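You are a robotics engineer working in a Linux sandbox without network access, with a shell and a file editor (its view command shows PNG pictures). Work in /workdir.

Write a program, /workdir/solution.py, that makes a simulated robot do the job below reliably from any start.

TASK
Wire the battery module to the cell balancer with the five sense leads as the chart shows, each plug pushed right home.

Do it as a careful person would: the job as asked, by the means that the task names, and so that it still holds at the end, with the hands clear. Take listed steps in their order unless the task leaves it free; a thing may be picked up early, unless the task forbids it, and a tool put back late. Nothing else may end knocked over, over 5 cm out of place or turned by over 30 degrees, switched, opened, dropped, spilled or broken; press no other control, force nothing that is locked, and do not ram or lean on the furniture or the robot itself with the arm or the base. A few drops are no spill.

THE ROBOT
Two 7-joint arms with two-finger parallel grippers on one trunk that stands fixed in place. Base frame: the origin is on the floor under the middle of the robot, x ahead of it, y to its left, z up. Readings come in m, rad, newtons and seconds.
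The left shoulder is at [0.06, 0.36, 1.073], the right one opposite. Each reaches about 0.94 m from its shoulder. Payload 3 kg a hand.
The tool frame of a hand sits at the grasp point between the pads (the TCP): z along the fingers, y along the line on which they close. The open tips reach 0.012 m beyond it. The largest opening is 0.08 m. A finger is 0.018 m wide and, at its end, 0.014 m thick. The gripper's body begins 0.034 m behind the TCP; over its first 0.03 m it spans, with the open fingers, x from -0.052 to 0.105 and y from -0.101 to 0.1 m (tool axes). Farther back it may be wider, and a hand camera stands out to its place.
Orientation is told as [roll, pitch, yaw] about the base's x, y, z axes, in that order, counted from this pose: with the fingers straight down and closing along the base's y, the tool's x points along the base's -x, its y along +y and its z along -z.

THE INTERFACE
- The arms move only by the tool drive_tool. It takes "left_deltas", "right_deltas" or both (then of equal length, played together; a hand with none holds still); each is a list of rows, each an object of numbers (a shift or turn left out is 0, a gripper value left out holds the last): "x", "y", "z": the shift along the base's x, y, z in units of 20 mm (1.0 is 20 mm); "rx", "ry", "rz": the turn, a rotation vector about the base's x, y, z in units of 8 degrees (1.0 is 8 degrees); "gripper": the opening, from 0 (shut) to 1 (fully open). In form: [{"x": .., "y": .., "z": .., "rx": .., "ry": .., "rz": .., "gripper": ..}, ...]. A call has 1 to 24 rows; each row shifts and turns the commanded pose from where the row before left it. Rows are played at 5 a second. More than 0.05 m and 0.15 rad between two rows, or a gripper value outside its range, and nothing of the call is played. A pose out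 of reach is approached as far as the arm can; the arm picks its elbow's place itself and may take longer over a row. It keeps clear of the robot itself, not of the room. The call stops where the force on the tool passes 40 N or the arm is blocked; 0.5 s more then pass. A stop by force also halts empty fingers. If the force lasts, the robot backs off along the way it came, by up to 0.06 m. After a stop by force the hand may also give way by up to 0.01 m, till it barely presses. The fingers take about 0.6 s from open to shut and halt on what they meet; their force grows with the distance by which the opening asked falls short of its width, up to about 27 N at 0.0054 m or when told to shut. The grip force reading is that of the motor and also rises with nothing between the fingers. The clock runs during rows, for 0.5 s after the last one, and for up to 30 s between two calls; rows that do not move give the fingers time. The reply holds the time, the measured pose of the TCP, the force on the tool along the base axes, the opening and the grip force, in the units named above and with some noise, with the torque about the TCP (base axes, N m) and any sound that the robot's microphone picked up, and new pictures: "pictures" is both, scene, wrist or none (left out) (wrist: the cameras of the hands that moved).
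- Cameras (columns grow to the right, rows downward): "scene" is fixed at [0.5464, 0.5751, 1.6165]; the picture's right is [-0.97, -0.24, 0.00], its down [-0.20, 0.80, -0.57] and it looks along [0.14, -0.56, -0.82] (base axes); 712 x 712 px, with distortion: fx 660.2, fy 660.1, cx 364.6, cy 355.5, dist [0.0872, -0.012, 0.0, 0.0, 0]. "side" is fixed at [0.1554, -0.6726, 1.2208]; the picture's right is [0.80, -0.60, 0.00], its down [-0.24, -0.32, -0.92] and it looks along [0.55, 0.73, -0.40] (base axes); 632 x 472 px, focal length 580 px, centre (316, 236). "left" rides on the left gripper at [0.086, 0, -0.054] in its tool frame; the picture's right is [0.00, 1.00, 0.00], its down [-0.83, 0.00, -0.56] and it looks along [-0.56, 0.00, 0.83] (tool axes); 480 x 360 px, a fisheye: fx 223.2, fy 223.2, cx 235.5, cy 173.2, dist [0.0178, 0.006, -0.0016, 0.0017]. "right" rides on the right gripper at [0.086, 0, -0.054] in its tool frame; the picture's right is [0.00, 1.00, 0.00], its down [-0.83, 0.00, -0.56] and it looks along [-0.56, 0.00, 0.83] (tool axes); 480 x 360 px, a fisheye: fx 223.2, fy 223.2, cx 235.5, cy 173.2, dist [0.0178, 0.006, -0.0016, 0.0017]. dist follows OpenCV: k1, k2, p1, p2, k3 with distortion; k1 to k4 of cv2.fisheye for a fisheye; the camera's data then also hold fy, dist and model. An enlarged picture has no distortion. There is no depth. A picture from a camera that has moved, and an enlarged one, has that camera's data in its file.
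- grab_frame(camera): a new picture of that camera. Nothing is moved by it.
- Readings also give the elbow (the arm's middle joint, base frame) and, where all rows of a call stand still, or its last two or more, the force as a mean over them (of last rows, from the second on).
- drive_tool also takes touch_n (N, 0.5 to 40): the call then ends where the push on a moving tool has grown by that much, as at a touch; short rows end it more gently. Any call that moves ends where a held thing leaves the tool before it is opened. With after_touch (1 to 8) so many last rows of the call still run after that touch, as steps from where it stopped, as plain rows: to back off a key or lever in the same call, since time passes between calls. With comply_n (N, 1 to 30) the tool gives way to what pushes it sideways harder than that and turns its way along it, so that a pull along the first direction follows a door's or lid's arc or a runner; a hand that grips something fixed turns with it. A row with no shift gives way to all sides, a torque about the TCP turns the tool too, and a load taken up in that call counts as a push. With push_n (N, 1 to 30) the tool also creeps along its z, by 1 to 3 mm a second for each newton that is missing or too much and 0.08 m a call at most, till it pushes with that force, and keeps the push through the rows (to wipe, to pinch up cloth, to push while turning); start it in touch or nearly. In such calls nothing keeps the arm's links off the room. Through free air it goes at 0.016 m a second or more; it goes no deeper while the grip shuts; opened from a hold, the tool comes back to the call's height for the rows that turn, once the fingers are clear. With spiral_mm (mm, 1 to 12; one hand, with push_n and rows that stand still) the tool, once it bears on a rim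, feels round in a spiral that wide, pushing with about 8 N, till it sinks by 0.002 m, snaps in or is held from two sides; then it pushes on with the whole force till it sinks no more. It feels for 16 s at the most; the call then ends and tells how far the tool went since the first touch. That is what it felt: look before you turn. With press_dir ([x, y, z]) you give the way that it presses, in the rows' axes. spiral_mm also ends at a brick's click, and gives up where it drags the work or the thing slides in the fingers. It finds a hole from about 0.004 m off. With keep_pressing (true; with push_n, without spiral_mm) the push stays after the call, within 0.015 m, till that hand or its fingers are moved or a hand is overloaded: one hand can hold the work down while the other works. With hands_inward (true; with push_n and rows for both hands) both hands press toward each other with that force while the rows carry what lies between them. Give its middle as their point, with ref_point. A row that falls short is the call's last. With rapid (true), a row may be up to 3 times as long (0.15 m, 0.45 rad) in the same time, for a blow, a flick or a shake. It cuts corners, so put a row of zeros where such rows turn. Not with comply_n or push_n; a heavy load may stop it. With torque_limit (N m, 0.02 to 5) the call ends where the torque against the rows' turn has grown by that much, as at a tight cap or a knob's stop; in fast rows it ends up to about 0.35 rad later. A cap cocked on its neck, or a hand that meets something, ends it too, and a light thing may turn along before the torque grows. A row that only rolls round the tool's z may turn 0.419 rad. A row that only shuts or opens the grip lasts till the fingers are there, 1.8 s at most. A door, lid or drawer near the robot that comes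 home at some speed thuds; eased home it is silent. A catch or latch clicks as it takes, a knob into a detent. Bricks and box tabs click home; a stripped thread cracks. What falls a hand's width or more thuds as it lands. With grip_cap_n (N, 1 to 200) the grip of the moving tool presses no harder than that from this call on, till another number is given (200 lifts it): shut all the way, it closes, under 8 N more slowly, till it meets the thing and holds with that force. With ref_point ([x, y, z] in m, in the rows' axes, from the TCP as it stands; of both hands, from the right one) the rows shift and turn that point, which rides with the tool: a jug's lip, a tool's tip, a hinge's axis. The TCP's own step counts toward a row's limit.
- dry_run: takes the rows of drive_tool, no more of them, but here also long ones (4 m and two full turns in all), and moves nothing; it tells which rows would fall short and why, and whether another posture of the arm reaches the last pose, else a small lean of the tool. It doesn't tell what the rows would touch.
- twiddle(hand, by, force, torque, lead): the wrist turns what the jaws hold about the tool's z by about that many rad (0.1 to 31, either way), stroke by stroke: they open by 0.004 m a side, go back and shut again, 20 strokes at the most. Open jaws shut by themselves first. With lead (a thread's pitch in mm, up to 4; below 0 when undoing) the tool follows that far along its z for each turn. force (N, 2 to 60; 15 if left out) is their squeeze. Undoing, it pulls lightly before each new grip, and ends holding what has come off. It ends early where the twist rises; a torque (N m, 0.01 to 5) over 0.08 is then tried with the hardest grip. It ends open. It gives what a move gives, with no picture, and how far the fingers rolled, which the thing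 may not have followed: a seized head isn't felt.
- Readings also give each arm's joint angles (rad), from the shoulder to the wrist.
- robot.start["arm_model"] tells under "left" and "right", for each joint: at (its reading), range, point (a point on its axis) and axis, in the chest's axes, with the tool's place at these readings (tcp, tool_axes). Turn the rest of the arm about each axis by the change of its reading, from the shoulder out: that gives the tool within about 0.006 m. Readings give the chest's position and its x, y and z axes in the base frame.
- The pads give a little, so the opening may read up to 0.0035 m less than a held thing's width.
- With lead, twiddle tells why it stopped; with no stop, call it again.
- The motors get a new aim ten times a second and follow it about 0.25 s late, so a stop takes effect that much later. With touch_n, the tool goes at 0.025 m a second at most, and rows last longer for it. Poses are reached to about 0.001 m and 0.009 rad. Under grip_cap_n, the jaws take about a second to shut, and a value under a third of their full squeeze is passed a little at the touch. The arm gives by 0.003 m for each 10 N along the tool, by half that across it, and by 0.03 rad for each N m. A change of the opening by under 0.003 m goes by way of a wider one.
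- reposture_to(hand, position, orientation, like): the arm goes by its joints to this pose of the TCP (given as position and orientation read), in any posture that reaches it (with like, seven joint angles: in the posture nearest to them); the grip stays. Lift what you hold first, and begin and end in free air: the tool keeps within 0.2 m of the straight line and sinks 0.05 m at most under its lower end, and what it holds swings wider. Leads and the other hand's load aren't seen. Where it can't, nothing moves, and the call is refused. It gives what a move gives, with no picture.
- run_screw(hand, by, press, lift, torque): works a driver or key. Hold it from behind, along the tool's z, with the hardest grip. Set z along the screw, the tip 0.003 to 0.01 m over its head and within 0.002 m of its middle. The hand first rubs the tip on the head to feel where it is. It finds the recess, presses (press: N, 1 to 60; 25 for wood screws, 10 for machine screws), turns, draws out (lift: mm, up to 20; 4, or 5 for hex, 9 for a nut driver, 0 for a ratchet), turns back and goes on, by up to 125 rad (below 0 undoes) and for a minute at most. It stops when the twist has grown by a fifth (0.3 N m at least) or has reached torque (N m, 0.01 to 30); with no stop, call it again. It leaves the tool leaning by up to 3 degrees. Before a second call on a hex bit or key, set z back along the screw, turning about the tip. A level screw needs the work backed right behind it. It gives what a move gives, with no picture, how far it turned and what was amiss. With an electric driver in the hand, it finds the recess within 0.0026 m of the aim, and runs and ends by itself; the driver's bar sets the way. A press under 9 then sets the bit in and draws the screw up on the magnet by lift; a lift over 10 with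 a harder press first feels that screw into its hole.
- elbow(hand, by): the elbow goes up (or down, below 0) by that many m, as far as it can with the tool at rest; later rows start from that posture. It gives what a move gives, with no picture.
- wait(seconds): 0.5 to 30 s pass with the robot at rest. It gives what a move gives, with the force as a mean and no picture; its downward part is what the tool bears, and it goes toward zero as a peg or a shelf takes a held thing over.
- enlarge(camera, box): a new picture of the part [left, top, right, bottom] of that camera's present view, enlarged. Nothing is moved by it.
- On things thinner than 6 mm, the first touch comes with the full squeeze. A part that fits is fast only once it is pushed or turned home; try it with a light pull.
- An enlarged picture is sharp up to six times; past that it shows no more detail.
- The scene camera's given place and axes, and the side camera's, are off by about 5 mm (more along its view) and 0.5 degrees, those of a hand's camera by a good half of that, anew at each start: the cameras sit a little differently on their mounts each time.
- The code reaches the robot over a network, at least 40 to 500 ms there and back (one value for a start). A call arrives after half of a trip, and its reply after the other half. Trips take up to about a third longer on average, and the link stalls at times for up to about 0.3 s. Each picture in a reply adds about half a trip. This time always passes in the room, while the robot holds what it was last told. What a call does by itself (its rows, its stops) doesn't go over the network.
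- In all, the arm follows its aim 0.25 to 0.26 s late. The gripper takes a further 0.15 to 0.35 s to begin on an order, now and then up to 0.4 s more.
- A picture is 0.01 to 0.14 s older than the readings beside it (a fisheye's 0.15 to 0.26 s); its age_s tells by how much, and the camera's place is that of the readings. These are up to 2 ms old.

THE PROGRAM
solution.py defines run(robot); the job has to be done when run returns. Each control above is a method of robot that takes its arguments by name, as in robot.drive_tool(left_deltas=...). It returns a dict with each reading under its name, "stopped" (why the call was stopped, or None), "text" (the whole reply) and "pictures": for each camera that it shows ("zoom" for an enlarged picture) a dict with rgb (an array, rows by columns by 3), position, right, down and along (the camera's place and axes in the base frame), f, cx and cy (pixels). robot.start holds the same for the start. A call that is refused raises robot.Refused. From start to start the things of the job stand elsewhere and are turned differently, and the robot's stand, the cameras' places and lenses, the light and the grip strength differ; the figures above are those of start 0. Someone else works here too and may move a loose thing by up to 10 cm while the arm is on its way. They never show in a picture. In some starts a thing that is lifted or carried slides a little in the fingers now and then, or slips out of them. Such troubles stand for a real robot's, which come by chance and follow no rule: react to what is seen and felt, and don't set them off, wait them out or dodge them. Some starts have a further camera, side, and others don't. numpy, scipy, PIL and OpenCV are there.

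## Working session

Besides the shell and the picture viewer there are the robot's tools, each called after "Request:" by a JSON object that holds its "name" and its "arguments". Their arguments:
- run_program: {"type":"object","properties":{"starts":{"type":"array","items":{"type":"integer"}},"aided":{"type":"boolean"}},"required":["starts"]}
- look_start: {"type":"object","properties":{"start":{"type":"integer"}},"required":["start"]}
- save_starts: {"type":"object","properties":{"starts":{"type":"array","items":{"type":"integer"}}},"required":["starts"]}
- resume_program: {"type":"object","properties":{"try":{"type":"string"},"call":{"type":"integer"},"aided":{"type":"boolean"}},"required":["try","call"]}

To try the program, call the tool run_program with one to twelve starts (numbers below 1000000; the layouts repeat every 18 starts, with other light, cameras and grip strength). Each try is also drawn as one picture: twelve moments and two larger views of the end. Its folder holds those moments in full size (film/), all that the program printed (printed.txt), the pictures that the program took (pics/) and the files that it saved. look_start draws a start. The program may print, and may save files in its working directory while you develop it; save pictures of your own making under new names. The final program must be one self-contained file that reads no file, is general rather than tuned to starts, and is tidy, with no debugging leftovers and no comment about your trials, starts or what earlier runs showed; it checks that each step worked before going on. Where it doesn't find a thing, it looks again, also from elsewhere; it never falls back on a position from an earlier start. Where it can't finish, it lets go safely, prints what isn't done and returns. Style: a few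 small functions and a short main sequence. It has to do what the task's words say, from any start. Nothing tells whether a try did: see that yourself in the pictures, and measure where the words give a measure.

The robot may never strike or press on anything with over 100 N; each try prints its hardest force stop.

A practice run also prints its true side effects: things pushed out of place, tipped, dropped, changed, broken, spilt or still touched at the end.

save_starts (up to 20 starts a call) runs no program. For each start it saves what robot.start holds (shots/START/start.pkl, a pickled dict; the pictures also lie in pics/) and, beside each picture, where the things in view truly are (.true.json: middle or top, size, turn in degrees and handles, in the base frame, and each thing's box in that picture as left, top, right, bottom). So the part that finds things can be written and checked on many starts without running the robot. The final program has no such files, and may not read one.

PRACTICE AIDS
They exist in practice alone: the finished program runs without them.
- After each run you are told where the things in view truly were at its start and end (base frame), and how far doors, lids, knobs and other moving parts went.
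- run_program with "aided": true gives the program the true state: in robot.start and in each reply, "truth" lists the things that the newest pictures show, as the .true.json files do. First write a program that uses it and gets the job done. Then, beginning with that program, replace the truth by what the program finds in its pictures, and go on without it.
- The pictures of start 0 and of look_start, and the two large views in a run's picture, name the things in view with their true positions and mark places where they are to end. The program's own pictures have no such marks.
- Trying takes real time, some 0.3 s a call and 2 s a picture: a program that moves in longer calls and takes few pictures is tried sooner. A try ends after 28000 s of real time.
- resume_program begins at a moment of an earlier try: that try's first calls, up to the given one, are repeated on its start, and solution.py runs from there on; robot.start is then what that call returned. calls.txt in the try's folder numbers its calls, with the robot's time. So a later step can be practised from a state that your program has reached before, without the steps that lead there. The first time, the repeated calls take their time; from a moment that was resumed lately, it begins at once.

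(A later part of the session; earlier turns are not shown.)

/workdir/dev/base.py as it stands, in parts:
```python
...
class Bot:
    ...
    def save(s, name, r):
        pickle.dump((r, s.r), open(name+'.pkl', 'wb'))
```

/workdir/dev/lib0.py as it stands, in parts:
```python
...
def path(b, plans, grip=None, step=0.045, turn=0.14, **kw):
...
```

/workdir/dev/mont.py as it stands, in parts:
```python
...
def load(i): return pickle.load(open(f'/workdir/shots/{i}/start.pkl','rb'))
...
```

View /workdir/runs/032_start402/film.png

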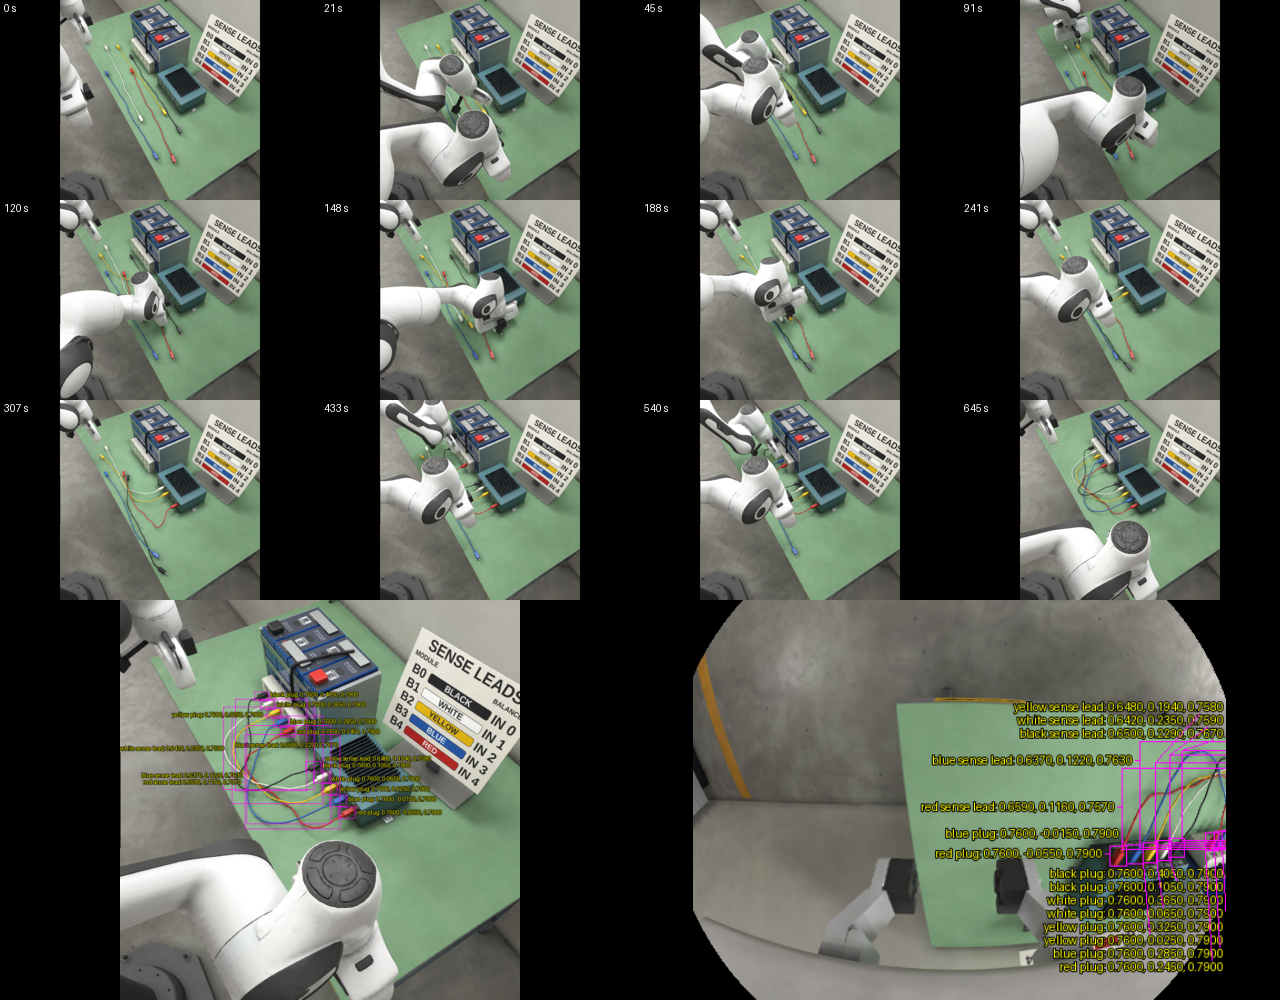

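```bash
cd /workdir && ls runs/032_start402/pics | head -6; cat runs/032_start402/pics/$(ls runs/032_start402/pics | grep json | sed -n 8p); python3 - <<'E'
import glob,json,os,re,numpy as np
d='/workdir/runs/032_start402'
pics={}
for f in glob.glob(d+'/pics/*.json'):
    n=int(os.path.basename(f).split('_')[0]); pics.setdefault(n,[]).append(f)
calls=[l.split() for l in open(d+'/calls.txt')]
ks=sorted(pics); print(ks[:12])
t0=0; out=[]
k=[x for x in ks if x>0]; i=0
for n,t,_,name in calls:
    t=float(t)
    if name=='drive_tool': out.append(f'{t-t0:.1f}')
    else:
        j=json.load(open(pics[k[i]][0])); 
        out.append(f'\n[{n} t={t} {os.path.basename(pics[k[i]][0])[:-5]} {np.round(j["position"],2).tolist()}]'); i+=1
    t0=t
print(' '.join(out))
E
```

```text
000_left.json
000_left.png
000_right.json
000_right.png
000_scene.json
000_scene.png
{"position": [0.5887, -0.0985, 0.91], "right": [-0.5744, 0.8186, 0.0028], "down": [0.5045, 0.3513, 0.7886], "along": [0.6446, 0.4544, -0.6148], "f": 640.9, "cx": 276.5, "cy": 138.5, "age_s": 0.205}[0, 2, 3, 6, 7, 9, 10, 12, 13, 18, 21, 23]
2.4 
[2 t=2.5 002_left [0.49, 0.32, 0.95]] 
[3 t=2.8 003_right [0.49, -0.08, 0.95]] 2.2 
[5 t=5.1 006_zoom [0.59, 0.45, 0.91]] 
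[6 t=5.2 007_zoom [0.59, -0.1, 0.91]] 2.6 
[8 t=7.9 009_zoom [0.58, 0.25, 0.91]] 
[9 t=8.0 010_zoom [0.58, 0.1, 0.91]] 2.0 
[11 t=10.0 012_zoom [0.6, 0.35, 1.04]] 
[12 t=10.1 013_zoom [0.6, -0.0, 1.04]] 5.1 2.9 
[15 t=18.2 018_zoom [0.59, 0.15, 0.91]] 2.6 
[17 t=20.9 021_zoom [0.58, -0.05, 0.91]] 1.8 
[19 t=22.7 023_zoom [0.6, 0.06, 1.04]] 4.6 3.2 
[22 t=30.6 027_zoom [0.51, -0.0, 1.08]] 1.9 2.2 
[25 t=34.8 031_left [0.5, 0.42, 0.97]] 
[26 t=35.8 032_right [0.5, -0.07, 0.97]] 3.9 
[28 t=39.8 035_zoom [0.58, 0.29, 0.91]] 2.1 
[30 t=41.9 037_zoom [0.61, 0.23, 0.86]] 2.9 1.2 1.4 1.2 3.9 1.3 1.4 1.0 3.4 
[40 t=59.6 050_left [0.5, 0.43, 0.97]] 
[41 t=61.4 051_right [0.5, -0.07, 0.97]] 3.7 2.0 
[44 t=67.2 055_left [0.62, 0.35, 1.06]] 
[45 t=68.8 056_right [0.62, 0.01, 1.06]] 5.3 2.8 
[48 t=76.9 060_left [0.54, 0.6, 1.0]] 
[49 t=78.0 061_right [0.55, -0.25, 0.99]] 6.2 
[51 t=84.2 064_zoom [0.65, 0.46, 0.96]] 2.7 
[53 t=87.0 066_zoom [0.71, 0.44, 0.92]] 3.9 1.0 1.3 1.2 1.1 3.8 1.4 1.5 0.9 3.6 2.0 
[65 t=108.8 081_left [0.5, 0.42, 0.97]] 
[66 t=109.9 082_right [0.5, -0.07, 0.97]] 3.8 
[68 t=113.8 085_zoom [0.6, -0.04, 0.9]] 2.0 
[70 t=115.9 087_zoom [0.62, 0.01, 0.86]] 2.5 1.3 1.8 1.2 3.7 1.4 1.1 1.0 3.4 
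[80 t=133.3 100_left [0.5, 0.42, 0.97]] 
[81 t=134.7 101_right [0.5, -0.07, 0.97]] 5.5 
[83 t=140.3 103_zoom [0.66, -0.05, 0.91]] 2.1 
[85 t=142.4 106_zoom [0.72, -0.05, 0.86]] 2.7 1.0 0.9 1.3 1.2 1.1 1.4 3.8 2.0 5.0 1.8 1.1 1.0 1.6 3.2 
[101 t=171.5 125_left [0.5, 0.42, 0.97]] 
[102 t=172.8 126_right [0.5, -0.07, 0.97]] 5.4 
[104 t=178.3 129_zoom [0.56, 0.03, 0.91]] 2.0 
[106 t=180.4 131_zoom [0.62, 0.04, 0.86]] 2.9 1.0 1.3 1.2 1.1 3.4 
[113 t=191.4 139_zoom [0.56, 0.03, 0.91]] 2.0 5.6 1.4 1.0 4.4 
[119 t=205.9 146_left [0.5, 0.42, 0.97]] 
[120 t=207.3 147_right [0.5, -0.07, 0.97]] 5.5 
[122 t=212.8 150_zoom [0.55, 0.09, 0.91]] 2.7 
[124 t=215.6 152_zoom [0.61, 0.09, 0.86]] 3.1 1.0 1.3 1.1 1.2 3.8 
[131 t=227.1 160_zoom [0.56, 0.07, 0.91]] 2.1 5.2 1.2 0.9 4.8 
[137 t=241.4 167_left [0.5, 0.42, 0.97]] 
[138 t=243.5 168_right [0.5, -0.07, 0.97]] 5.2 
[140 t=248.8 170_zoom [0.59, -0.12, 0.91]] 2.7 
[142 t=251.5 172_zoom [0.65, -0.13, 0.86]] 3.2 1.3 1.2 1.2 4.0 
[148 t=262.4 179_zoom [0.56, -0.05, 0.91]] 2.1 5.8 1.1 1.0 4.0 
[154 t=276.4 186_left [0.5, 0.42, 0.97]] 
[155 t=278.6 187_right [0.5, -0.07, 0.97]] 4.8 
[157 t=283.5 189_zoom [0.51, -0.1, 0.91]] 2.7 
[159 t=286.3 192_zoom [0.57, -0.09, 0.86]] 3.2 1.0 1.0 1.3 1.1 0.9 1.0 3.4 
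[168 t=299.3 201_left [0.5, 0.42, 0.97]] 
[169 t=301.1 202_right [0.5, -0.07, 0.97]] 6.3 5.3 1.2 
[173 t=314.0 207_zoom [0.47, -0.2, 0.91]] 2.6 
[175 t=316.7 209_zoom [0.52, -0.17, 0.87]] 3.2 1.0 1.3 1.2 1.1 5.4 2.8 
[183 t=332.8 218_zoom [0.56, 0.1, 0.91]] 2.0 7.1 1.2 1.1 5.4 2.4 4.9 
[191 t=357.0 227_left [0.5, 0.42, 0.97]] 
[192 t=359.3 228_right [0.5, -0.07, 0.97]] 4.8 
[194 t=364.1 231_zoom [0.59, 0.18, 0.91]] 2.8 
[196 t=366.9 233_zoom [0.65, 0.18, 0.87]] 3.2 1.0 1.3 1.5 1.2 3.6 
[203 t=378.7 240_zoom [0.56, 0.25, 0.91]] 2.1 4.1 1.3 0.7 1.3 6.9 1.2 1.1 5.4 
[213 t=402.9 251_left [0.5, 0.42, 0.97]] 
[214 t=405.0 252_right [0.5, -0.07, 0.97]] 4.3 
[216 t=409.4 255_zoom [0.57, 0.19, 0.91]] 2.7 
[218 t=412.1 257_zoom [0.62, 0.16, 0.86]] 3.1 1.0 1.3 1.3 1.2 4.2 
[225 t=424.3 264_zoom [0.56, 0.41, 0.91]] 1.8 6.8 1.2 1.1 4.2 
[231 t=439.4 271_left [0.5, 0.42, 0.97]] 
[232 t=441.3 272_right [0.5, -0.07, 0.97]] 4.6 
[234 t=445.9 274_zoom [0.5, 0.24, 0.91]] 2.7 
[236 t=448.7 276_zoom [0.56, 0.23, 0.87]] 3.1 1.0 1.3 1.0 1.2 3.6 
[243 t=459.9 284_zoom [0.56, 0.28, 0.91]] 2.1 6.2 1.2 1.0 5.0 
[249 t=475.4 290_left [0.5, 0.43, 0.97]] 
[250 t=477.5 291_right [0.5, -0.07, 0.97]] 5.1 
[252 t=482.7 294_zoom [0.56, 0.36, 0.91]] 2.7 
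[254 t=485.5 296_zoom [0.62, 0.37, 0.87]] 3.3 1.3 1.1 1.2 4.0 
[260 t=496.4 302_zoom [0.56, 0.33, 0.91]] 2.1 5.5 1.7 1.0 4.6 
[266 t=511.4 309_left [0.5, 0.43, 0.97]] 
[267 t=513.4 310_right [0.5, -0.07, 0.97]] 5.0 
[269 t=518.4 312_zoom [0.57, 0.42, 0.91]] 2.7 
[271 t=521.2 314_zoom [0.63, 0.41, 0.87]] 3.4 1.3 1.2 1.2 3.6 
[277 t=531.9 320_zoom [0.56, 0.36, 0.91]] 2.1 6.1 1.1 1.0 4.2 
[283 t=546.5 327_left [0.5, 0.43, 0.97]] 
[284 t=548.5 328_right [0.5, -0.07, 0.97]] 4.6 
[286 t=553.1 330_zoom [0.49, -0.1, 0.91]] 2.8 
[288 t=555.9 332_zoom [0.55, -0.08, 0.86]] 3.2 1.0 1.3 1.2 1.2 4.1 
[295 t=567.9 339_zoom [0.56, -0.01, 0.91]] 2.1 5.6 1.6 1.0 5.4 4.2 4.2 
[303 t=592.0 348_zoom [0.74, -0.06, 1.02]] 5.5 
[305 t=597.5 350_zoom [0.74, 0.24, 1.02]] 4.2 4.2 1.8 1.1 2.2 1.6 1.1 5.4 5.4 1.0 4.1 
[317 t=629.7 363_zoom [0.74, -0.06, 1.02]] 4.8 
[319 t=634.6 366_zoom [0.74, 0.24, 1.02]] 3.8 1.0 2.8 1.1 1.0 1.2
```

```bash
cd /workdir && python3 - <<'E'
from PIL import Image, ImageDraw
d='/workdir/runs/032_start402/pics/'
names=['187_right','189_zoom','192_zoom','202_right','207_zoom','209_zoom','231_zoom','233_zoom','240_zoom','103_zoom','106_zoom','126_right']
W,H=400,300
im=Image.new('RGB',(W*4,H*3))
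for i,n in enumerate(names):
    p=Image.open(d+n+'.png').convert('RGB'); p.thumbnail((W,H)); ImageDraw.Draw(p).text((4,4),n,fill='yellow'); im.paste(p,((i%4)*W,(i//4)*H))
im.save('view/a402.png')
E
grep -h -i "stopped\|over 40\|passes 40" runs/02[0-9]_*/log.txt runs/031*/log.txt | cut -c1-330 | grep -v "^#" | head -40
```

```text
115 224.6 drive l 2 [0.7543, 0.2949, 0.8046] [-0.1, -14.3, -0.6] F [-2.7, -0.4, -1.0] w 0.0112 q [-0.0, 0.7, 0.1, 1.8, -0.2, 0.4, 0.2] the left tool went since the first touch: [0.0128, 0.0002, 0.0001] heard: snap stopped in row 2 (left hand): it sank and bears again, or is held from two sides; the commanded pose is now the meas
142 291.8 drive l 2 [0.753, 0.374, 0.8021] [2.2, -18.2, -1.0] F [-0.1, -0.2, 0.6] w 0.0115 q [-0.2, 0.7, 0.1, 1.8, -0.4, 0.3, 0.3] the left tool went since the first touch: [0.0063, -0.0002, 0.0003] heard: snap stopped in row 2 (left hand): it sank and bears again, or is held from two sides; the commanded pose is now the measure
163 333.0 drive l 2 [0.7537, 0.1545, 0.8034] [1.1, -18.9, -0.2] F [-1.8, -0.4, 0.8] w 0.0112 q [0.2, 0.8, 0.0, 1.7, -0.4, 0.4, 0.6] the left tool went since the first touch: [0.0068, -0.0002, 0.0013] heard: snap stopped in row 2 (left hand): it sank and bears again, or is held from two sides; the commanded pose is now the measur
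182 377.9 drive r 2 [0.7538, 0.0753, 0.8029] [-0.5, -18.1, -0.3] F [-0.3, -0.1, 0.5] w 0.0117 q [0.9, 1.2, -0.6, 1.0, 0.4, 0.7, 0.5] the right tool went since the first touch: [0.0061, 0.0004, 0.0003] heard: snap stopped in row 2 (right hand): it sank and bears again, or is held from two sides; the commanded pose is now the meas
216 442.1 drive l 2 [0.7518, 0.3345, 0.805] [0.1, -16.0, -0.4] F [-1.3, 0.3, -0.8] w 0.0114 q [-0.2, 0.7, 0.2, 1.8, -0.4, 0.3, 0.3] the left tool went since the first touch: [0.0061, 0.0003, 0.0009] heard: snap stopped in row 2 (left hand): it sank and bears again, or is held from two sides; the commanded pose is now the measure
234 482.0 drive l 2 [0.752, 0.414, 0.8042] [1.8, -19.5, -0.6] F [-1.4, 0.5, -0.1] w 0.011 q [-0.4, 0.8, 0.3, 1.8, -0.6, 0.3, 0.3] the left tool went since the first touch: [0.0062, -0.0003, 0.0011] heard: snap stopped in row 2 (left hand): it sank and bears again, or is held from two sides; the commanded pose is now the measured
252 519.1 drive l 2 [0.7544, 0.4549, 0.8042] [-0.1, -19.4, -0.4] F [0.6, -0.4, -1.2] w 0.0114 q [-0.6, 0.8, 0.5, 1.8, -0.7, 0.3, 0.3] the left tool went since the first touch: [0.0131, -0.0001, 0.0007] heard: snap stopped in row 2 (left hand): it sank and bears again, or is held from two sides; the commanded pose is now the meas
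270 558.2 drive l 2 [0.7536, 0.1147, 0.8039] [1.2, -18.9, -0.1] F [-1.8, 1.0, 0.6] w 0.0114 q [0.1, 0.9, 0.3, 1.6, -0.7, 0.5, 0.8] the left tool went since the first touch: [0.0061, -0.0004, 0.0007] heard: snap stopped in row 2 (left hand): it sank and bears again, or is held from two sides; the commanded pose is now the measure
289 597.6 drive r 2 [0.7537, -0.0048, 0.8052] [-1.3, -15.5, -0.5] F [-2.1, -0.6, 0.0] w 0.013 q [0.8, 1.0, -0.4, 1.3, 0.3, 0.6, 0.4] the right tool went since the first touch: [0.0124, -0.0003, 0.0009] heard: snap stopped in row 2 (right hand): it sank and bears again, or is held from two sides; the commanded pose is now the mea
306 633.1 drive r 2 [0.755, 0.0351, 0.8031] [-1.3, -14.0, 0.2] F [-1.2, -0.8, -0.7] w 0.0115 q [0.8, 1.1, -0.4, 1.1, 0.3, 0.7, 0.5] the right tool went since the first touch: [0.0067, 0.0002, 0.0009] heard: snap stopped in row 2 (right hand): it sank and bears again, or is held from two sides; the commanded pose is now the measu
45 62.9 drive l 1 [0.6498, 0.2569, 0.7587] [-0.1, -17.6, 30.4] F [-0.1, 0.6, -0.2] w 0.0293 q [0.6, 0.7, -0.3, 2.1, -0.0, 0.1, 0.9] stopped in row 1 (left hand): the force on the tool changed by as much as was asked; the commanded pose now lies on the row's line, as far along as the tool got
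87 149.1 drive r 2 [0.7548, -0.0656, 0.8013] [0.4, -17.1, 0.2] F [-1.6, 1.1, 0.9] w 0.0112 q [0.6, 0.9, -0.3, 1.5, 0.2, 0.5, 0.4] the right tool went since the first touch: [0.0138, -0.0002, 0.0056] heard: snap stopped in row 2 (right hand): it sank and bears again, or is held from two sides; the commanded pose is now the measur
111 199.0 drive l 2 [0.7548, 0.2345, 0.8038] [0.5, -15.3, 0.1] F [-2.2, 0.4, -0.6] w 0.0113 q [0.2, 0.8, 0.0, 1.8, -0.2, 0.4, 0.3] the left tool went since the first touch: [0.0137, 0.0001, -0.0021] heard: snap stopped in row 2 (left hand): it sank and bears again, or is held from two sides; the commanded pose is now the measure
132 242.6 drive l 1 [0.5858, 0.2677, 0.7587] [-0.2, 0.1, 99.6] F [-0.4, 0.5, 2.1] w 0.0146 q [0.3, 0.6, -0.1, 2.2, 0.2, 0.4, 1.8] stopped in row 1 (left hand): the force on the tool changed by as much as was asked; the commanded pose now lies on the row's line, as far along as the tool got
160 295.3 drive r 2 [0.7532, 0.0151, 0.8028] [-0.6, -18.2, 0.1] F [0.0, 0.9, 0.2] w 0.011 q [0.9, 1.1, -0.5, 1.3, 0.4, 0.6, 0.4] the right tool went since the first touch: [0.0132, -0.0005, 0.0022] heard: snap stopped in row 2 (right hand): it sank and bears again, or is held from two sides; the commanded pose is now the measure
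178 329.3 drive l 2 [0.7509, 0.354, 0.8023] [0.6, -22.4, 0.4] F [0.7, 0.8, -1.3] w 0.0114 q [0.0, 0.7, -0.0, 1.9, 0.0, 0.1, 0.0] the left tool went since the first touch: [0.014, 0.0006, -0.0015] heard: snap stopped in row 2 (left hand): it sank and bears again, or is held from two sides; the commanded pose is now the measured o
197 361.7 drive l 2 [0.7551, 0.3151, 0.8047] [-0.7, -15.5, -0.2] F [-1.1, -0.4, -2.4] w 0.0112 q [-0.1, 0.7, 0.1, 1.8, -0.3, 0.3, 0.2] the left tool went since the first touch: [0.0126, -0.0004, 0.0001] heard: snap stopped in row 2 (left hand): it sank and bears again, or is held from two sides; the commanded pose is now the mea
216 396.9 drive r 2 [0.7522, 0.0547, 0.8021] [-0.1, -21.1, 0.4] F [-1.6, 1.0, 0.3] w 0.0112 q [0.9, 1.1, -0.5, 1.2, 0.3, 0.6, 0.5] the right tool went since the first touch: [0.0138, -0.0003, 0.0047] heard: snap stopped in row 2 (right hand): it sank and bears again, or is held from two sides; the commanded pose is now the measu
231 421.5 drive r 1 [0.6481, -0.3279, 0.7601] [0.1, -18.1, -84.8] F [0.8, 0.7, 0.3] w 0.0113 q [0.9, 0.9, -0.7, 2.0, 0.4, 0.5, 1.4] stopped in row 1 (right hand): the force on the tool changed by as much as was asked; the commanded pose now lies on the row's line, as far along as the tool got
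249 453.9 drive r 2 [0.7551, -0.0253, 0.803] [-0.3, -16.6, 0.4] F [-1.1, -0.6, 0.6] w 0.0115 q [0.7, 1.0, -0.3, 1.4, 0.2, 0.5, 0.4] the right tool went since the first touch: [0.0132, -0.0001, 0.0022] heard: snap stopped in row 2 (right hand): it sank and bears again, or is held from two sides; the commanded pose is now the meas
267 487.7 drive r 2 [0.7528, -0.1053, 0.803] [-0.6, -18.3, 0.1] F [-0.3, -0.2, 0.2] w 0.0112 q [0.7, 0.9, -0.3, 1.6, 0.3, 0.4, 0.3] the right tool went since the first touch: [0.0067, 0.0003, 0.0009] heard: snap stopped in row 2 (right hand): it sank and bears again, or is held from two sides; the commanded pose is now the measu
285 521.0 drive l 2 [0.7483, 0.2745, 0.8019] [0.0, -15.6, 0.3] F [1.0, -0.3, -0.9] w 0.0133 q [0.4, 0.8, -0.2, 1.8, 0.3, 0.3, -0.1] the left tool went since the first touch: [0.0094, 0.0003, 0.0014] heard: snap stopped in row 2 (left hand): it sank and bears again, or is held from two sides; the commanded pose is now the measure
313 572.1 drive l 2 [0.7521, 0.1939, 0.8031] [0.5, -16.3, 0.4] F [-0.3, 0.2, -0.1] w 0.0111 q [0.6, 0.8, -0.4, 1.7, 0.4, 0.4, 0.0] the left tool went since the first touch: [0.0141, -0.0032, 0.0018] heard: snap stopped in row 2 (left hand): it sank and bears again, or is held from two sides; the commanded pose is now the measure
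92 176.8 drive l 1 [0.5931, 0.5985, 0.7603] [0.0, -17.7, 95.0] F [-0.2, -0.3, 2.5] w 0.0111 q [0.2, 0.8, -0.6, 2.1, 0.2, 0.3, 1.3] stopped in row 1 (left hand): the force on the tool changed by as much as was asked; the commanded pose now lies on the row's line, as far along as the tool got
135 268.6 drive l 2 [0.7528, 0.2343, 0.8031] [1.5, -15.7, -0.4] F [-0.5, -1.6, -0.1] w 0.011 q [0.4, 0.8, -0.2, 1.8, 0.2, 0.4, 0.1] the left tool went since the first touch: [0.0063, -0.0001, 0.0008] heard: snap stopped in row 2 (left hand): it sank and bears again, or is held from two sides; the commanded pose is now the measur
152 303.1 drive l 2 [0.7527, 0.1942, 0.8026] [0.7, -16.5, 0.2] F [-2.0, 0.2, 0.8] w 0.0111 q [0.5, 0.8, -0.3, 1.7, 0.3, 0.4, 0.1] the left tool went since the first touch: [0.0063, 0.0, 0.0007] heard: snap stopped in row 2 (left hand): it sank and bears again, or is held from two sides; the commanded pose is now the measured one
178 358.6 drive l 2 [0.751, 0.3546, 0.8009] [0.2, -21.4, -0.1] F [-0.7, 0.4, -0.2] w 0.0112 q [0.2, 0.7, -0.1, 1.9, 0.4, 0.2, -0.3] the left tool went since the first touch: [0.0067, 0.0001, 0.0008] heard: snap stopped in row 2 (left hand): it sank and bears again, or is held from two sides; the commanded pose is now the measure
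198 392.7 drive r 2 [0.7488, 0.0548, 0.8003] [-0.2, -24.4, -0.4] F [0.5, 0.1, -0.7] w 0.0113 q [0.5, 1.0, 0.1, 1.3, -0.6, 0.5, 1.0] the right tool went since the first touch: [0.0066, 0.0004, 0.0011] heard: snap stopped in row 2 (right hand): it sank and bears again, or is held from two sides; the commanded pose is now the measu
224 446.2 drive l 2 [0.7508, 0.314, 0.802] [0.6, -17.3, 0.3] F [0.5, 0.8, -1.2] w 0.0107 q [0.2, 0.7, -0.1, 1.8, 0.1, 0.3, 0.0] the left tool went since the first touch: [0.0129, 0.0009, 0.0018] heard: snap stopped in row 2 (left hand): it sank and bears again, or is held from two sides; the commanded pose is now the measured on
250 500.4 drive r 2 [0.7536, 0.0145, 0.8009] [-0.3, -17.9, 0.0] F [-0.4, -0.7, 0.3] w 0.0111 q [0.7, 1.0, -0.3, 1.3, 0.1, 0.6, 0.5] the right tool went since the first touch: [0.0061, 0.0, 0.0007] heard: snap stopped in row 2 (right hand): it sank and bears again, or is held from two sides; the commanded pose is now the measured
268 533.9 drive r 2 [0.7496, -0.0251, 0.8] [-0.2, -17.4, 0.0] F [-0.9, -1.0, -0.1] w 0.0111 q [0.7, 1.0, -0.3, 1.4, 0.2, 0.5, 0.4] the right tool went since the first touch: [0.0124, -0.0002, 0.0017] heard: snap stopped in row 2 (right hand): it sank and bears again, or is held from two sides; the commanded pose is now the measu
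286 566.9 drive l 2 [0.7533, 0.2746, 0.8028] [0.1, -16.2, 0.3] F [-1.2, 0.0, -1.2] w 0.0109 q [0.1, 0.7, 0.0, 1.8, -0.2, 0.3, 0.3] the left tool went since the first touch: [0.0062, 0.0, 0.0005] heard: snap stopped in row 2 (left hand): it sank and bears again, or is held from two sides; the commanded pose is now the measured on
304 599.0 drive r 2 [0.7502, -0.1056, 0.8002] [-0.2, -18.2, 0.2] F [-3.1, 0.9, 2.7] w 0.0113 q [0.6, 0.9, -0.2, 1.6, 0.1, 0.4, 0.3] the right tool went since the first touch: [0.0062, 0.0, 0.0008] heard: snap stopped in row 2 (right hand): it sank and bears again, or is held from two sides; the commanded pose is now the measured
321 631.2 drive r 2 [0.7521, -0.0653, 0.8006] [-0.4, -17.4, 0.3] F [-0.8, 0.1, -0.4] w 0.0109 q [0.6, 0.9, -0.2, 1.5, -0.0, 0.4, 0.5] the right tool went since the first touch: [0.0061, 0.0, 0.0008] heard: snap stopped in row 2 (right hand): it sank and bears again, or is held from two sides; the commanded pose is now the measur
54 97.4 drive l 1 [0.5913, 0.4798, 0.7623] [0.0, 19.9, 94.9] F [1.0, -0.7, 0.1] w 0.0109 q [0.2, 0.7, -0.5, 2.1, 1.0, 0.8, 0.6] stopped in row 1 (left hand): the force on the tool changed by as much as was asked; the commanded pose now lies on the row's line, as far along as the tool got
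70 130.2 drive r 1 [0.6218, -0.0651, 0.7559] [0.1, -18.1, -86.7] F [0.5, 0.2, -0.6] w 0.0109 q [1.1, 0.9, -0.6, 1.7, 0.3, 0.8, 1.9] stopped in row 1 (right hand): the force on the tool changed by as much as was asked; the commanded pose now lies on the row's line, as far along as the tool got
109 212.9 drive r 2 [0.7525, 0.025, 0.8034] [0.0, -17.1, 0.0] F [-1.0, 0.2, -0.3] w 0.011 q [0.8, 1.0, -0.3, 1.3, 0.2, 0.6, 0.5] the right tool went since the first touch: [0.0063, 0.0002, 0.0004] heard: snap stopped in row 2 (right hand): it sank and bears again, or is held from two sides; the commanded pose is now the measured
128 252.2 drive r 2 [0.7537, 0.0653, 0.8023] [-0.7, -17.7, 0.2] F [-3.3, 1.2, -0.4] w 0.0116 q [0.9, 1.2, -0.5, 1.1, 0.3, 0.7, 0.5] the right tool went since the first touch: [0.0137, 0.0021, -0.0018] heard: snap stopped in row 2 (right hand): it sank and bears again, or is held from two sides; the commanded pose is now the meas
147 292.8 drive r 2 [0.7535, -0.0546, 0.8028] [-0.1, -16.1, -0.5] F [-2.3, -2.1, -0.5] w 0.0113 q [0.8, 1.0, -0.4, 1.5, 0.3, 0.5, 0.3] the right tool went since the first touch: [0.0137, -0.0029, 0.0003] heard: snap stopped in row 2 (right hand): it sank and bears again, or is held from two sides; the commanded pose is now the m
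175 355.3 drive l 2 [0.7545, 0.2849, 0.8032] [-0.8, -16.6, 0.1] F [-1.2, -0.6, 0.9] w 0.0112 q [0.2, 0.7, -0.1, 1.8, 0.1, 0.3, 0.1] the left tool went since the first touch: [0.006, 0.0002, 0.0007] heard: snap stopped in row 2 (left hand): it sank and bears again, or is held from two sides; the commanded pose is now the measured
```

View /workdir/view/a402.png

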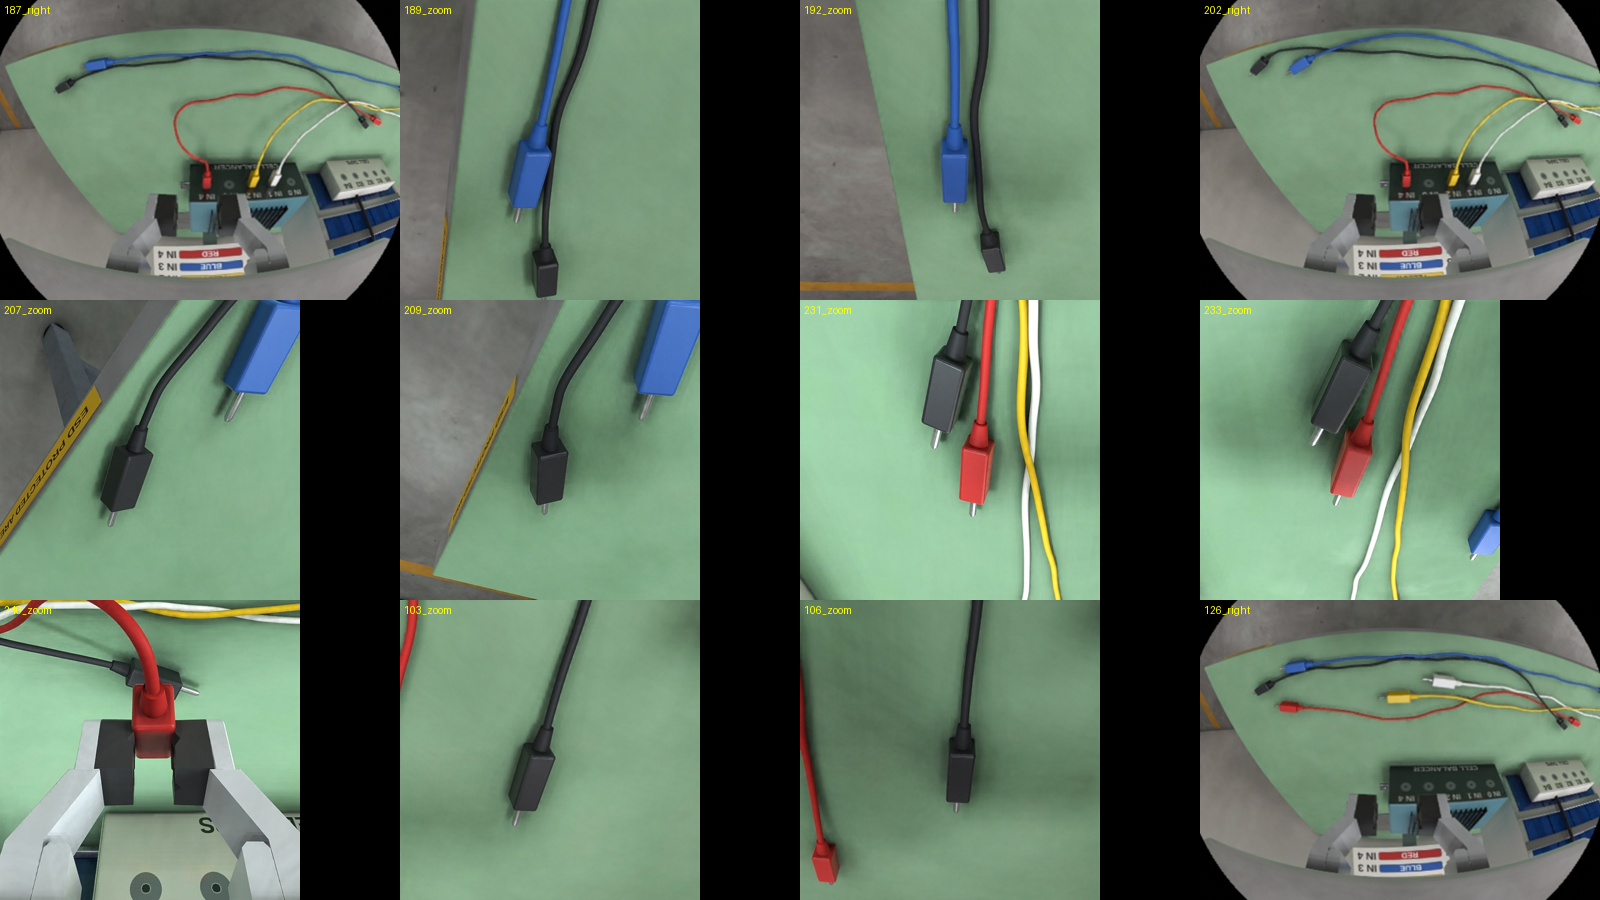

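```bash
cd /workdir && cat runs/0[12][0-9]_*/log.txt runs/03[01]*/log.txt | grep -v "^#" | grep -o "stopped in row [0-9]* ([a-z]* hand): [^;]*" | sed 's/stopped in row [0-9]* ([a-z]* hand): //; s/[0-9.]\+/N/g' | sort | uniq -c | sort -rn | head -20
python3 - <<'E'
import glob,re
for f in sorted(glob.glob('/workdir/runs/0*/log.txt')):
    if f.split('/')[-2][:3] in('028','030') or f.split('/')[-2][:3]<'012': continue
    L=[l for l in open(f).read().split('\n')]
    for i,l in enumerate(L):
        if not l.startswith('#') and re.search(r'stopped in row.*\d+ N',l):
            print(f.split('/')[-2], re.sub(r' q \[.*?\]','',l)[:210])
E
```

```text
   1594 it sank and bears again, or is held from two sides
    329 the force on the tool changed by as much as was asked
     54 the force on the tool passed its limit at N N (the readings are from after the stop)
     14 the held thing left the tool
012_start57 222 430.7 drive l 2 [0.7337, 0.3155, 0.8055] [0.1, -17.9, 0.1] F [-1.3, 0.2, -1.2] w 0.0023 stops so far: 1, the hardest at 40 N stopped in row 2 (left hand): the force on the tool passed its limit at 40 N (the
014_start74 365 784.4 drive l 1 [0.6058, 0.4108, 0.7621] [0.0, -17.1, 79.3] F [-1.1, -0.3, 5.9] w 0.0109 stops so far: 1, the hardest at 40 N stopped in row 1 (left hand): the force on the tool passed its limit at 40 N (th
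015_start85 288 583.0 drive l 1 [0.6494, 0.1861, 0.7621] [-0.6, -17.8, 77.5] F [0.5, -0.2, 1.9] w 0.0233 stops so far: 1, the hardest at 40 N stopped in row 1 (left hand): the force on the tool passed its limit at 40 N (th
015_start87 26 31.6 drive l 1 [0.694, 0.3121, 0.7684] [0.0, -16.9, -37.1] F [0.7, -0.3, 0.6] w 0.0 stops so far: 1, the hardest at 40 N stopped in row 1 (left hand): the force on the tool passed its limit at 40 N (the read
015_start87 116 201.6 drive l 1 [0.731, 0.3733, 0.769] [0.5, -26.5, -36.9] F [-0.2, -0.4, 1.9] w 0.0 stops so far: 2, the hardest at 40 N stopped in row 1 (left hand): the force on the tool passed its limit at 40 N (the re
015_start87 158 287.3 drive l 1 [0.7733, 0.1946, 0.8381] [-0.1, -19.0, -0.2] F [-1.1, 0.2, 4.6] w 0.0002 stops so far: 3, the hardest at 46 N stopped in row 1 (left hand): the force on the tool passed its limit at 46 N (th
015_start87 160 289.6 drive l 2 [0.7759, 0.1949, 0.8389] [0.1, -18.7, -0.2] F [-0.2, 0.6, 1.3] w 0.0002 the left tool went since the first touch: [0.0025, 0.0002, 0.0009] stops so far: 4, the hardest at 46 N stopped in row
015_start87 374 739.9 drive l 2 [0.7599, 0.3521, 0.8196] [0.4, -25.7, -0.5] F [0.4, 0.6, 0.4] w 0.0107 the left tool went since the first touch: [0.0, -0.0007, 0.0025] stops so far: 5, the hardest at 46 N stopped in row 2 
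015_start87 376 742.1 drive l 1 [0.76, 0.3518, 0.8158] [0.3, -23.8, -0.4] F [0.5, 0.2, -1.3] w 0.0113 stops so far: 6, the hardest at 46 N stopped in row 1 (left hand): the force on the tool passed its limit at 40 N (the r
015_start87 378 749.9 drive l 2 [0.7598, 0.3498, 0.8173] [0.3, -23.9, -0.2] F [-3.0, -0.4, 0.7] w 0.0105 the left tool went since the first touch: [0.0, -0.0017, 0.0014] stops so far: 7, the hardest at 46 N stopped in row 
015_start87 428 834.7 drive l 1 [0.5837, 0.4458, 0.7663] [-0.1, -17.4, 2.6] F [-0.7, 0.9, 1.4] w 0.0 stops so far: 8, the hardest at 46 N stopped in row 1 (left hand): the force on the tool passed its limit at 40 N (the re
015_start94 26 32.5 drive l 1 [0.6958, 0.3007, 0.7562] [0.0, -18.4, -27.3] F [0.3, -1.8, 2.8] w 0.0115 stops so far: 1, the hardest at 40 N stopped in row 1 (left hand): the force on the tool passed its limit at 40 N (the 
017_start100 209 397.8 drive l 8 [0.6948, 0.2255, 0.8734] [-1.0, -8.9, -0.9] F [3.6, -13.7, -4.6] w 0.0236 stops so far: 1, the hardest at 57 N stopped in row 5 (left hand): the force on the tool passed its limit at 57 N (t
017_start100 213 407.2 drive l 18 [0.6498, 0.2313, 0.8675] [-0.9, -8.9, 43.3] F [6.1, -14.8, -5.0] w 0.0245 stops so far: 2, the hardest at 57 N stopped in row 8 (left hand): the force on the tool passed its limit at 48 N (
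017_start100 422 856.6 drive l 24 [0.6425, 0.1266, 0.8326] [1.8, 24.2, 9.1] F [6.0, 13.7, -3.2] w 0.011 stops so far: 3, the hardest at 57 N stopped in row 19 (left hand): the force on the tool passed its limit at 46 N (the
017_start112 379 658.4 drive r 1 [0.5885, 0.1475, 0.7642] [0.2, -20.1, -74.9] F [-2.3, 0.6, 4.9] w 0.0107 stops so far: 1, the hardest at 40 N stopped in row 1 (right hand): the force on the tool passed its limit at 40 N (t
017_start91 337 740.2 drive l 1 [0.6501, 0.0292, 0.7604] [-0.1, 40.3, -115.8] F [-2.8, 0.9, 0.0] w 0.0137 stops so far: 1, the hardest at 40 N stopped in row 1 (left hand): the force on the tool passed its limit at 40 N (t
019_start100 397 778.2 drive r 15 [0.7303, -0.0097, 0.8871] [-2.4, -5.3, -49.0] F [-2.4, 5.0, -7.9] w 0.0259 stops so far: 1, the hardest at 48 N stopped in row 10 (right hand): the force on the tool passed its limit at 48 
019_start110 578 1091.0 drive l 9 [0.6475, 0.3721, 0.8338] [0.4, 9.0, 4.0] F [4.8, -10.0, -4.0] w 0.0113 stops so far: 1, the hardest at 60 N stopped in row 9 (left hand): the force on the tool passed its limit at 60 N (the
019_start110 582 1099.1 drive l 6 [0.6442, 0.3746, 0.8456] [1.7, 5.7, 4.5] F [9.3, -7.2, -8.7] w 0.0294 stops so far: 2, the hardest at 60 N stopped in row 4 (left hand): the force on the tool passed its limit at 45 N (the 
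019_start91 550 1207.9 drive r 15 [0.6582, 0.0471, 0.8384] [1.0, -16.4, -55.8] F [-1.3, -0.9, -0.8] w 0.0129 heard: pop stops so far: 1, the hardest at 53 N stopped in row 10 (right hand): the force on the tool passed its 
021_start203 336 617.4 drive r 2 [0.6159, 0.0089, 0.7576] [0.5, -18.0, -84.6] F [-1.4, -1.6, 2.4] w 0.0111 stops so far: 1, the hardest at 42 N stopped in row 2 (right hand): the force on the tool passed its limit at 42 N (
021_start217 72 148.1 drive l 24 [0.7737, 0.575, 0.8229] [-0.1, 3.0, 9.8] F [-0.1, -0.1, -0.5] w 0.0218 stops so far: 1, the hardest at 40 N stopped in row 16 (left hand): the force on the tool passed its limit at 40 N (the
021_start257 380 852.3 drive r 9 [0.6411, -0.0662, 0.8351] [0.0, -0.5, -16.5] F [7.3, 12.0, -4.9] w 0.0027 stops so far: 1, the hardest at 60 N stopped in row 7 (right hand): the force on the tool passed its limit at 60 N (
021_start257 383 857.7 drive r 5 [0.6402, -0.0697, 0.8723] [-1.3, -0.5, -15.6] F [9.0, 6.5, -10.2] w 0.0431 stops so far: 2, the hardest at 60 N stopped in row 3 (right hand): the force on the tool passed its limit at 55 N 
023_start315 138 297.7 drive r 1 [0.6389, 0.0255, 0.76] [0.0, -18.8, -87.8] F [1.0, 0.3, 1.0] w 0.0131 stops so far: 1, the hardest at 40 N stopped in row 1 (right hand): the force on the tool passed its limit at 40 N (the 
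023_start315 248 522.1 drive l 9 [0.6329, 0.3594, 0.8355] [-1.6, 33.5, 86.6] F [5.4, -12.4, -1.8] w 0.0107 stops so far: 2, the hardest at 47 N stopped in row 8 (left hand): the force on the tool passed its limit at 47 N (t
023_start315 252 532.4 drive l 14 [0.6302, 0.3392, 0.8648] [-2.1, 19.6, 57.1] F [8.5, -10.2, -4.6] w 0.0207 stops so far: 3, the hardest at 47 N stopped in row 7 (left hand): the force on the tool passed its limit at 47 N (
024_start330 297 591.4 drive l 20 [0.6467, 0.3228, 0.8394] [-1.3, 1.2, 14.5] F [0.3, -4.3, -1.2] w 0.0114 heard: pop stops so far: 1, the hardest at 52 N stopped in row 15 (left hand): the force on the tool passed its limit
025_start336 390 942.8 drive r 14 [0.6787, -0.1137, 0.8485] [1.2, -17.1, -0.6] F [4.2, 15.2, -3.5] w 0.0267 stops so far: 1, the hardest at 50 N stopped in row 8 (right hand): the force on the tool passed its limit at 50 N 
026_start347 284 650.8 drive r 1 [0.6266, 0.0437, 0.7606] [-0.2, -15.3, -85.9] F [0.7, -0.4, 1.9] w 0.0118 stops so far: 1, the hardest at 40 N stopped in row 1 (right hand): the force on the tool passed its limit at 40 N (
026_start348 312 681.9 drive l 19 [0.6708, 0.3157, 0.8366] [-0.8, -0.4, 8.7] F [4.3, -3.9, -2.4] w 0.0109 stops so far: 1, the hardest at 46 N stopped in row 13 (left hand): the force on the tool passed its limit at 46 N (t
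026_start348 347 761.4 drive l 24 [0.6232, 0.3671, 0.9108] [-0.3, -11.5, 0.5] F [4.5, -12.6, -3.9] w 0.0235 heard: pop stops so far: 2, the hardest at 50 N stopped in row 21 (left hand): the force on the tool passed its lim
026_start348 423 945.5 drive l 1 [0.7608, 0.2852, 0.8059] [0.2, -17.8, 0.2] F [-0.3, 0.5, -0.1] w 0.0139 stops so far: 3, the hardest at 50 N stopped in row 1 (left hand): the force on the tool passed its limit at 40 N (the
```

```bash
cd /workdir && python3 - <<'E'
import glob,re
for run,n in (('014_start74',365),('017_start112',379),('023_start315',138),('026_start347',284),('021_start203',336)):
    L=open(f'/workdir/runs/{run}/log.txt').read().split('\n')
    i=[k for k,l in enumerate(L) if l.startswith(f'{n} ')][0]
    print(run)
    for l in L[i-5:i+5]: print('   ',re.sub(r' q \[.*?\]','',l)[:150])
# durations of presses without snap
out=[]
for f in sorted(glob.glob('/workdir/runs/02[0-69]*/log.txt')):
    t0=0
    for l in open(f):
        g=re.match(r'\d+ ([\d.]+) drive',l)
        if g:
            t=float(g.group(1))
            if 'first touch' in l and 'snap' not in l and 'held from two' in l: out.append(round(t-t0,1))
            t0=t
print(sorted(out))
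E
```

```text
014_start74
    # guess black[606.4 416.9 747.2] y76.1 p0.4 r3 c0.00 m0.19
    # true [([0.606, 0.42, 0.747], 169.0, 90)]
    362 779.8 drive l 3 [0.6037, 0.4148, 0.7785] [0.1, -16.6, 79.2] F [-0.2, -0.3, 0.7] w 0.0222
    363 781.2 drive l 2 [0.6053, 0.4119, 0.7767] [0.1, -16.5, 79.2] F [-0.3, 0.0, -0.3] w 0.0222
    364 782.8 drive l 1 [0.6052, 0.4111, 0.759] [0.1, -16.6, 79.2] F [0.1, 0.4, -0.2] w 0.0222
    365 784.4 drive l 1 [0.6058, 0.4108, 0.7621] [0.0, -17.1, 79.3] F [-1.1, -0.3, 5.9] w 0.0109 stops so far: 1, the hardest at 40 N stopped in row 1 (le
    366 785.7 drive l 2 [0.6028, 0.4013, 0.8181] [0.2, -16.5, 79.3] F [0.0, 0.6, -0.2] w 0.0108 stops so far: 1, the hardest at 40 N
    367 789.3 drive l 13 [0.6346, 0.4533, 0.8406] [-0.2, 12.1, 0.1] F [0.6, -0.5, -0.1] w 0.0108 stops so far: 1, the hardest at 40 N
    368 enlarge left [162, 162, 320, 319]
    # held  seen [ 0.  -0.  -1.3] -4.3 true [(array([ 4.4, -0.3, -3.2]), np.float64(1.1))]
017_start112
    # fit black[589.2 138.8 746.8] y-89.9 p2.1 r0 c0.00 m0.19
    # guess black[589.1 136.3 746.5] y-86.9 p-0.5 r-2 c0.00 m0.18
    # true [([0.59, 0.136, 0.747], 1.0, 90)]
    377 656.0 drive r 4 [0.5882, 0.1445, 0.7754] [0.0, -19.7, -74.9] F [0.3, -0.4, 0.0] w 0.0291
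    378 657.2 drive r 1 [0.5884, 0.1449, 0.7577] [0.0, -19.7, -75.0] F [-0.4, -0.2, 2.4] w 0.0291
    379 658.4 drive r 1 [0.5885, 0.1475, 0.7642] [0.2, -20.1, -74.9] F [-2.3, 0.6, 4.9] w 0.0107 stops so far: 1, the hardest at 40 N stopped in row 1 (ri
    380 659.4 drive r 2 [0.59, 0.154, 0.8146] [0.2, -20.2, -74.9] F [0.6, 0.0, -0.2] w 0.0107 stops so far: 1, the hardest at 40 N
    381 662.4 drive r 12 [0.6312, 0.0569, 0.8418] [0.1, 12.0, -0.6] F [4.8, 6.4, -1.0] w 0.0019 stops so far: 1, the hardest at 40 N
    # TROUBLE the plug is not in the fingers as it should be
    382 664.0 drive r 1 [0.6313, 0.0567, 0.8416] [0.3, 12.1, -0.4] F [0.1, 0.5, -0.2] w 0.0221 stops so far: 1, the hardest at 40 N
023_start315
    # fit yellow[638.9  21.1 748.2] y-87.8 p0.8 r27 c0.00 m0.12
    # guess yellow[638.7  25.2 746.3] y-86.4 p-0.5 r-0 c0.00 m0.15
    135 293.7 drive r 6 [0.6402, 0.0257, 0.7752] [0.2, -18.6, -88.1] F [-0.8, 0.5, 0.8] w 0.027
    136 294.9 drive r 2 [0.638, 0.0268, 0.7756] [-0.2, -18.9, -87.5] F [0.3, -1.0, 0.1] w 0.027
    137 296.4 drive r 1 [0.6386, 0.0254, 0.759] [-0.2, -18.9, -87.5] F [-0.5, -0.3, 0.5] w 0.027
    138 297.7 drive r 1 [0.6389, 0.0255, 0.76] [0.0, -18.8, -87.8] F [1.0, 0.3, 1.0] w 0.0131 stops so far: 1, the hardest at 40 N stopped in row 1 (right
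    139 299.2 drive r 3 [0.6385, 0.0386, 0.8179] [-0.1, -18.8, -87.5] F [0.0, -0.4, -1.1] w 0.0135 stops so far: 1, the hardest at 40 N
    140 302.8 drive r 14 [0.6353, -0.0226, 0.8391] [-0.1, 12.1, 0.3] F [-0.1, -0.2, -1.0] w 0.0133 stops so far: 1, the hardest at 40 N
    141 enlarge right [147, 155, 317, 325]
    # held seen [0.  3.  3.3] 8.1 true []
026_start347
    # fit black[625.4  38.6 746.7] y-100.9 p-2.5 r6 c0.01 m0.21
    # guess black[624.6  38.6 747.5] y-97.7 p-0.6 r-3 c0.00 m0.21
    281 646.8 drive r 9 [0.624, 0.0426, 0.7757] [0.1, -15.6, -86.0] F [-0.3, -0.2, -0.1] w 0.0303
    282 648.0 drive r 2 [0.6261, 0.0434, 0.7773] [0.1, -15.6, -86.0] F [0.1, -0.7, -0.2] w 0.0303
    283 649.5 drive r 1 [0.6261, 0.0441, 0.7594] [0.1, -15.6, -86.0] F [-0.2, -0.4, 1.2] w 0.0304
    284 650.8 drive r 1 [0.6266, 0.0437, 0.7606] [-0.2, -15.3, -85.9] F [0.7, -0.4, 1.9] w 0.0118 stops so far: 1, the hardest at 40 N stopped in row 1 (r
    285 652.2 drive r 3 [0.627, 0.0544, 0.8191] [0.1, -15.7, -86.0] F [0.1, 0.0, -0.1] w 0.0116 stops so far: 1, the hardest at 40 N
    286 656.1 drive r 15 [0.6335, 0.0089, 0.8394] [0.3, 11.7, -0.4] F [8.9, 8.9, -3.9] w 0.0117 stops so far: 1, the hardest at 40 N
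    287 enlarge right [144, 162, 306, 325]
    # held seen [0.  1.5 4.1] -5.3 true []
021_start203
    # guess white[612.8   3.  744.8] y-99.1 p0.2 r-4 c0.04 m0.19
    332 612.9 drive r 3 [0.6135, 0.0082, 0.775] [-0.1, -18.5, -84.7] F [0.6, -0.4, -1.0] w 0.0294
    333 613.9 drive r 2 [0.6128, 0.0055, 0.7738] [-0.1, -18.5, -84.2] F [-0.3, 0.1, 0.1] w 0.0294
    334 615.2 drive r 1 [0.6125, 0.0059, 0.7565] [-0.1, -18.5, -84.2] F [0.0, 0.2, 0.8] w 0.0293
    335 616.4 drive r 1 [0.6133, 0.0052, 0.7558] [-0.1, -18.5, -84.2] F [1.2, -0.5, 1.4] w 0.0112
    336 617.4 drive r 2 [0.6159, 0.0089, 0.7576] [0.5, -18.0, -84.6] F [-1.4, -1.6, 2.4] w 0.0111 stops so far: 1, the hardest at 42 N stopped in row 2 (r
    # TROUBLE the right hand did not reach its place (stopped in row 2 (right hand): the force on the tool passed its limit at 42 N (the readings are from
    337 618.4 drive r 2 [0.6167, 0.0093, 0.7572] [-0.2, -17.8, -84.4] F [-3.2, -2.8, 5.9] w 0.0111 stops so far: 1, the hardest at 42 N
    338 620.3 drive r 1 [0.6167, 0.0096, 0.7575] [-0.1, -17.8, -84.4] F [-1.4, -0.2, 2.4] w 0.0222 stops so far: 1, the hardest at 42 N
    339 621.3 drive r 2 [0.6171, 0.0096, 0.8066] [0.2, -17.6, -84.4] F [0.6, -0.2, 0.2] w 0.0222 stops so far: 1, the hardest at 42 N
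[4.0, 4.2, 4.3, 4.3, 4.3, 4.5, 4.5, 4.6, 4.7, 4.7, 4.9, 5.1, 5.2, 5.3, 5.8, 5.8, 6.0, 6.0, 6.3, 6.7, 6.7, 6.7, 6.7, 6.8, 6.8, 6.8, 7.0, 7.0, 7.1, 7.4, 7.9, 8.2, 8.3, 9.2, 9.4, 10.3, 10.8, 12.1, 13.6]
```

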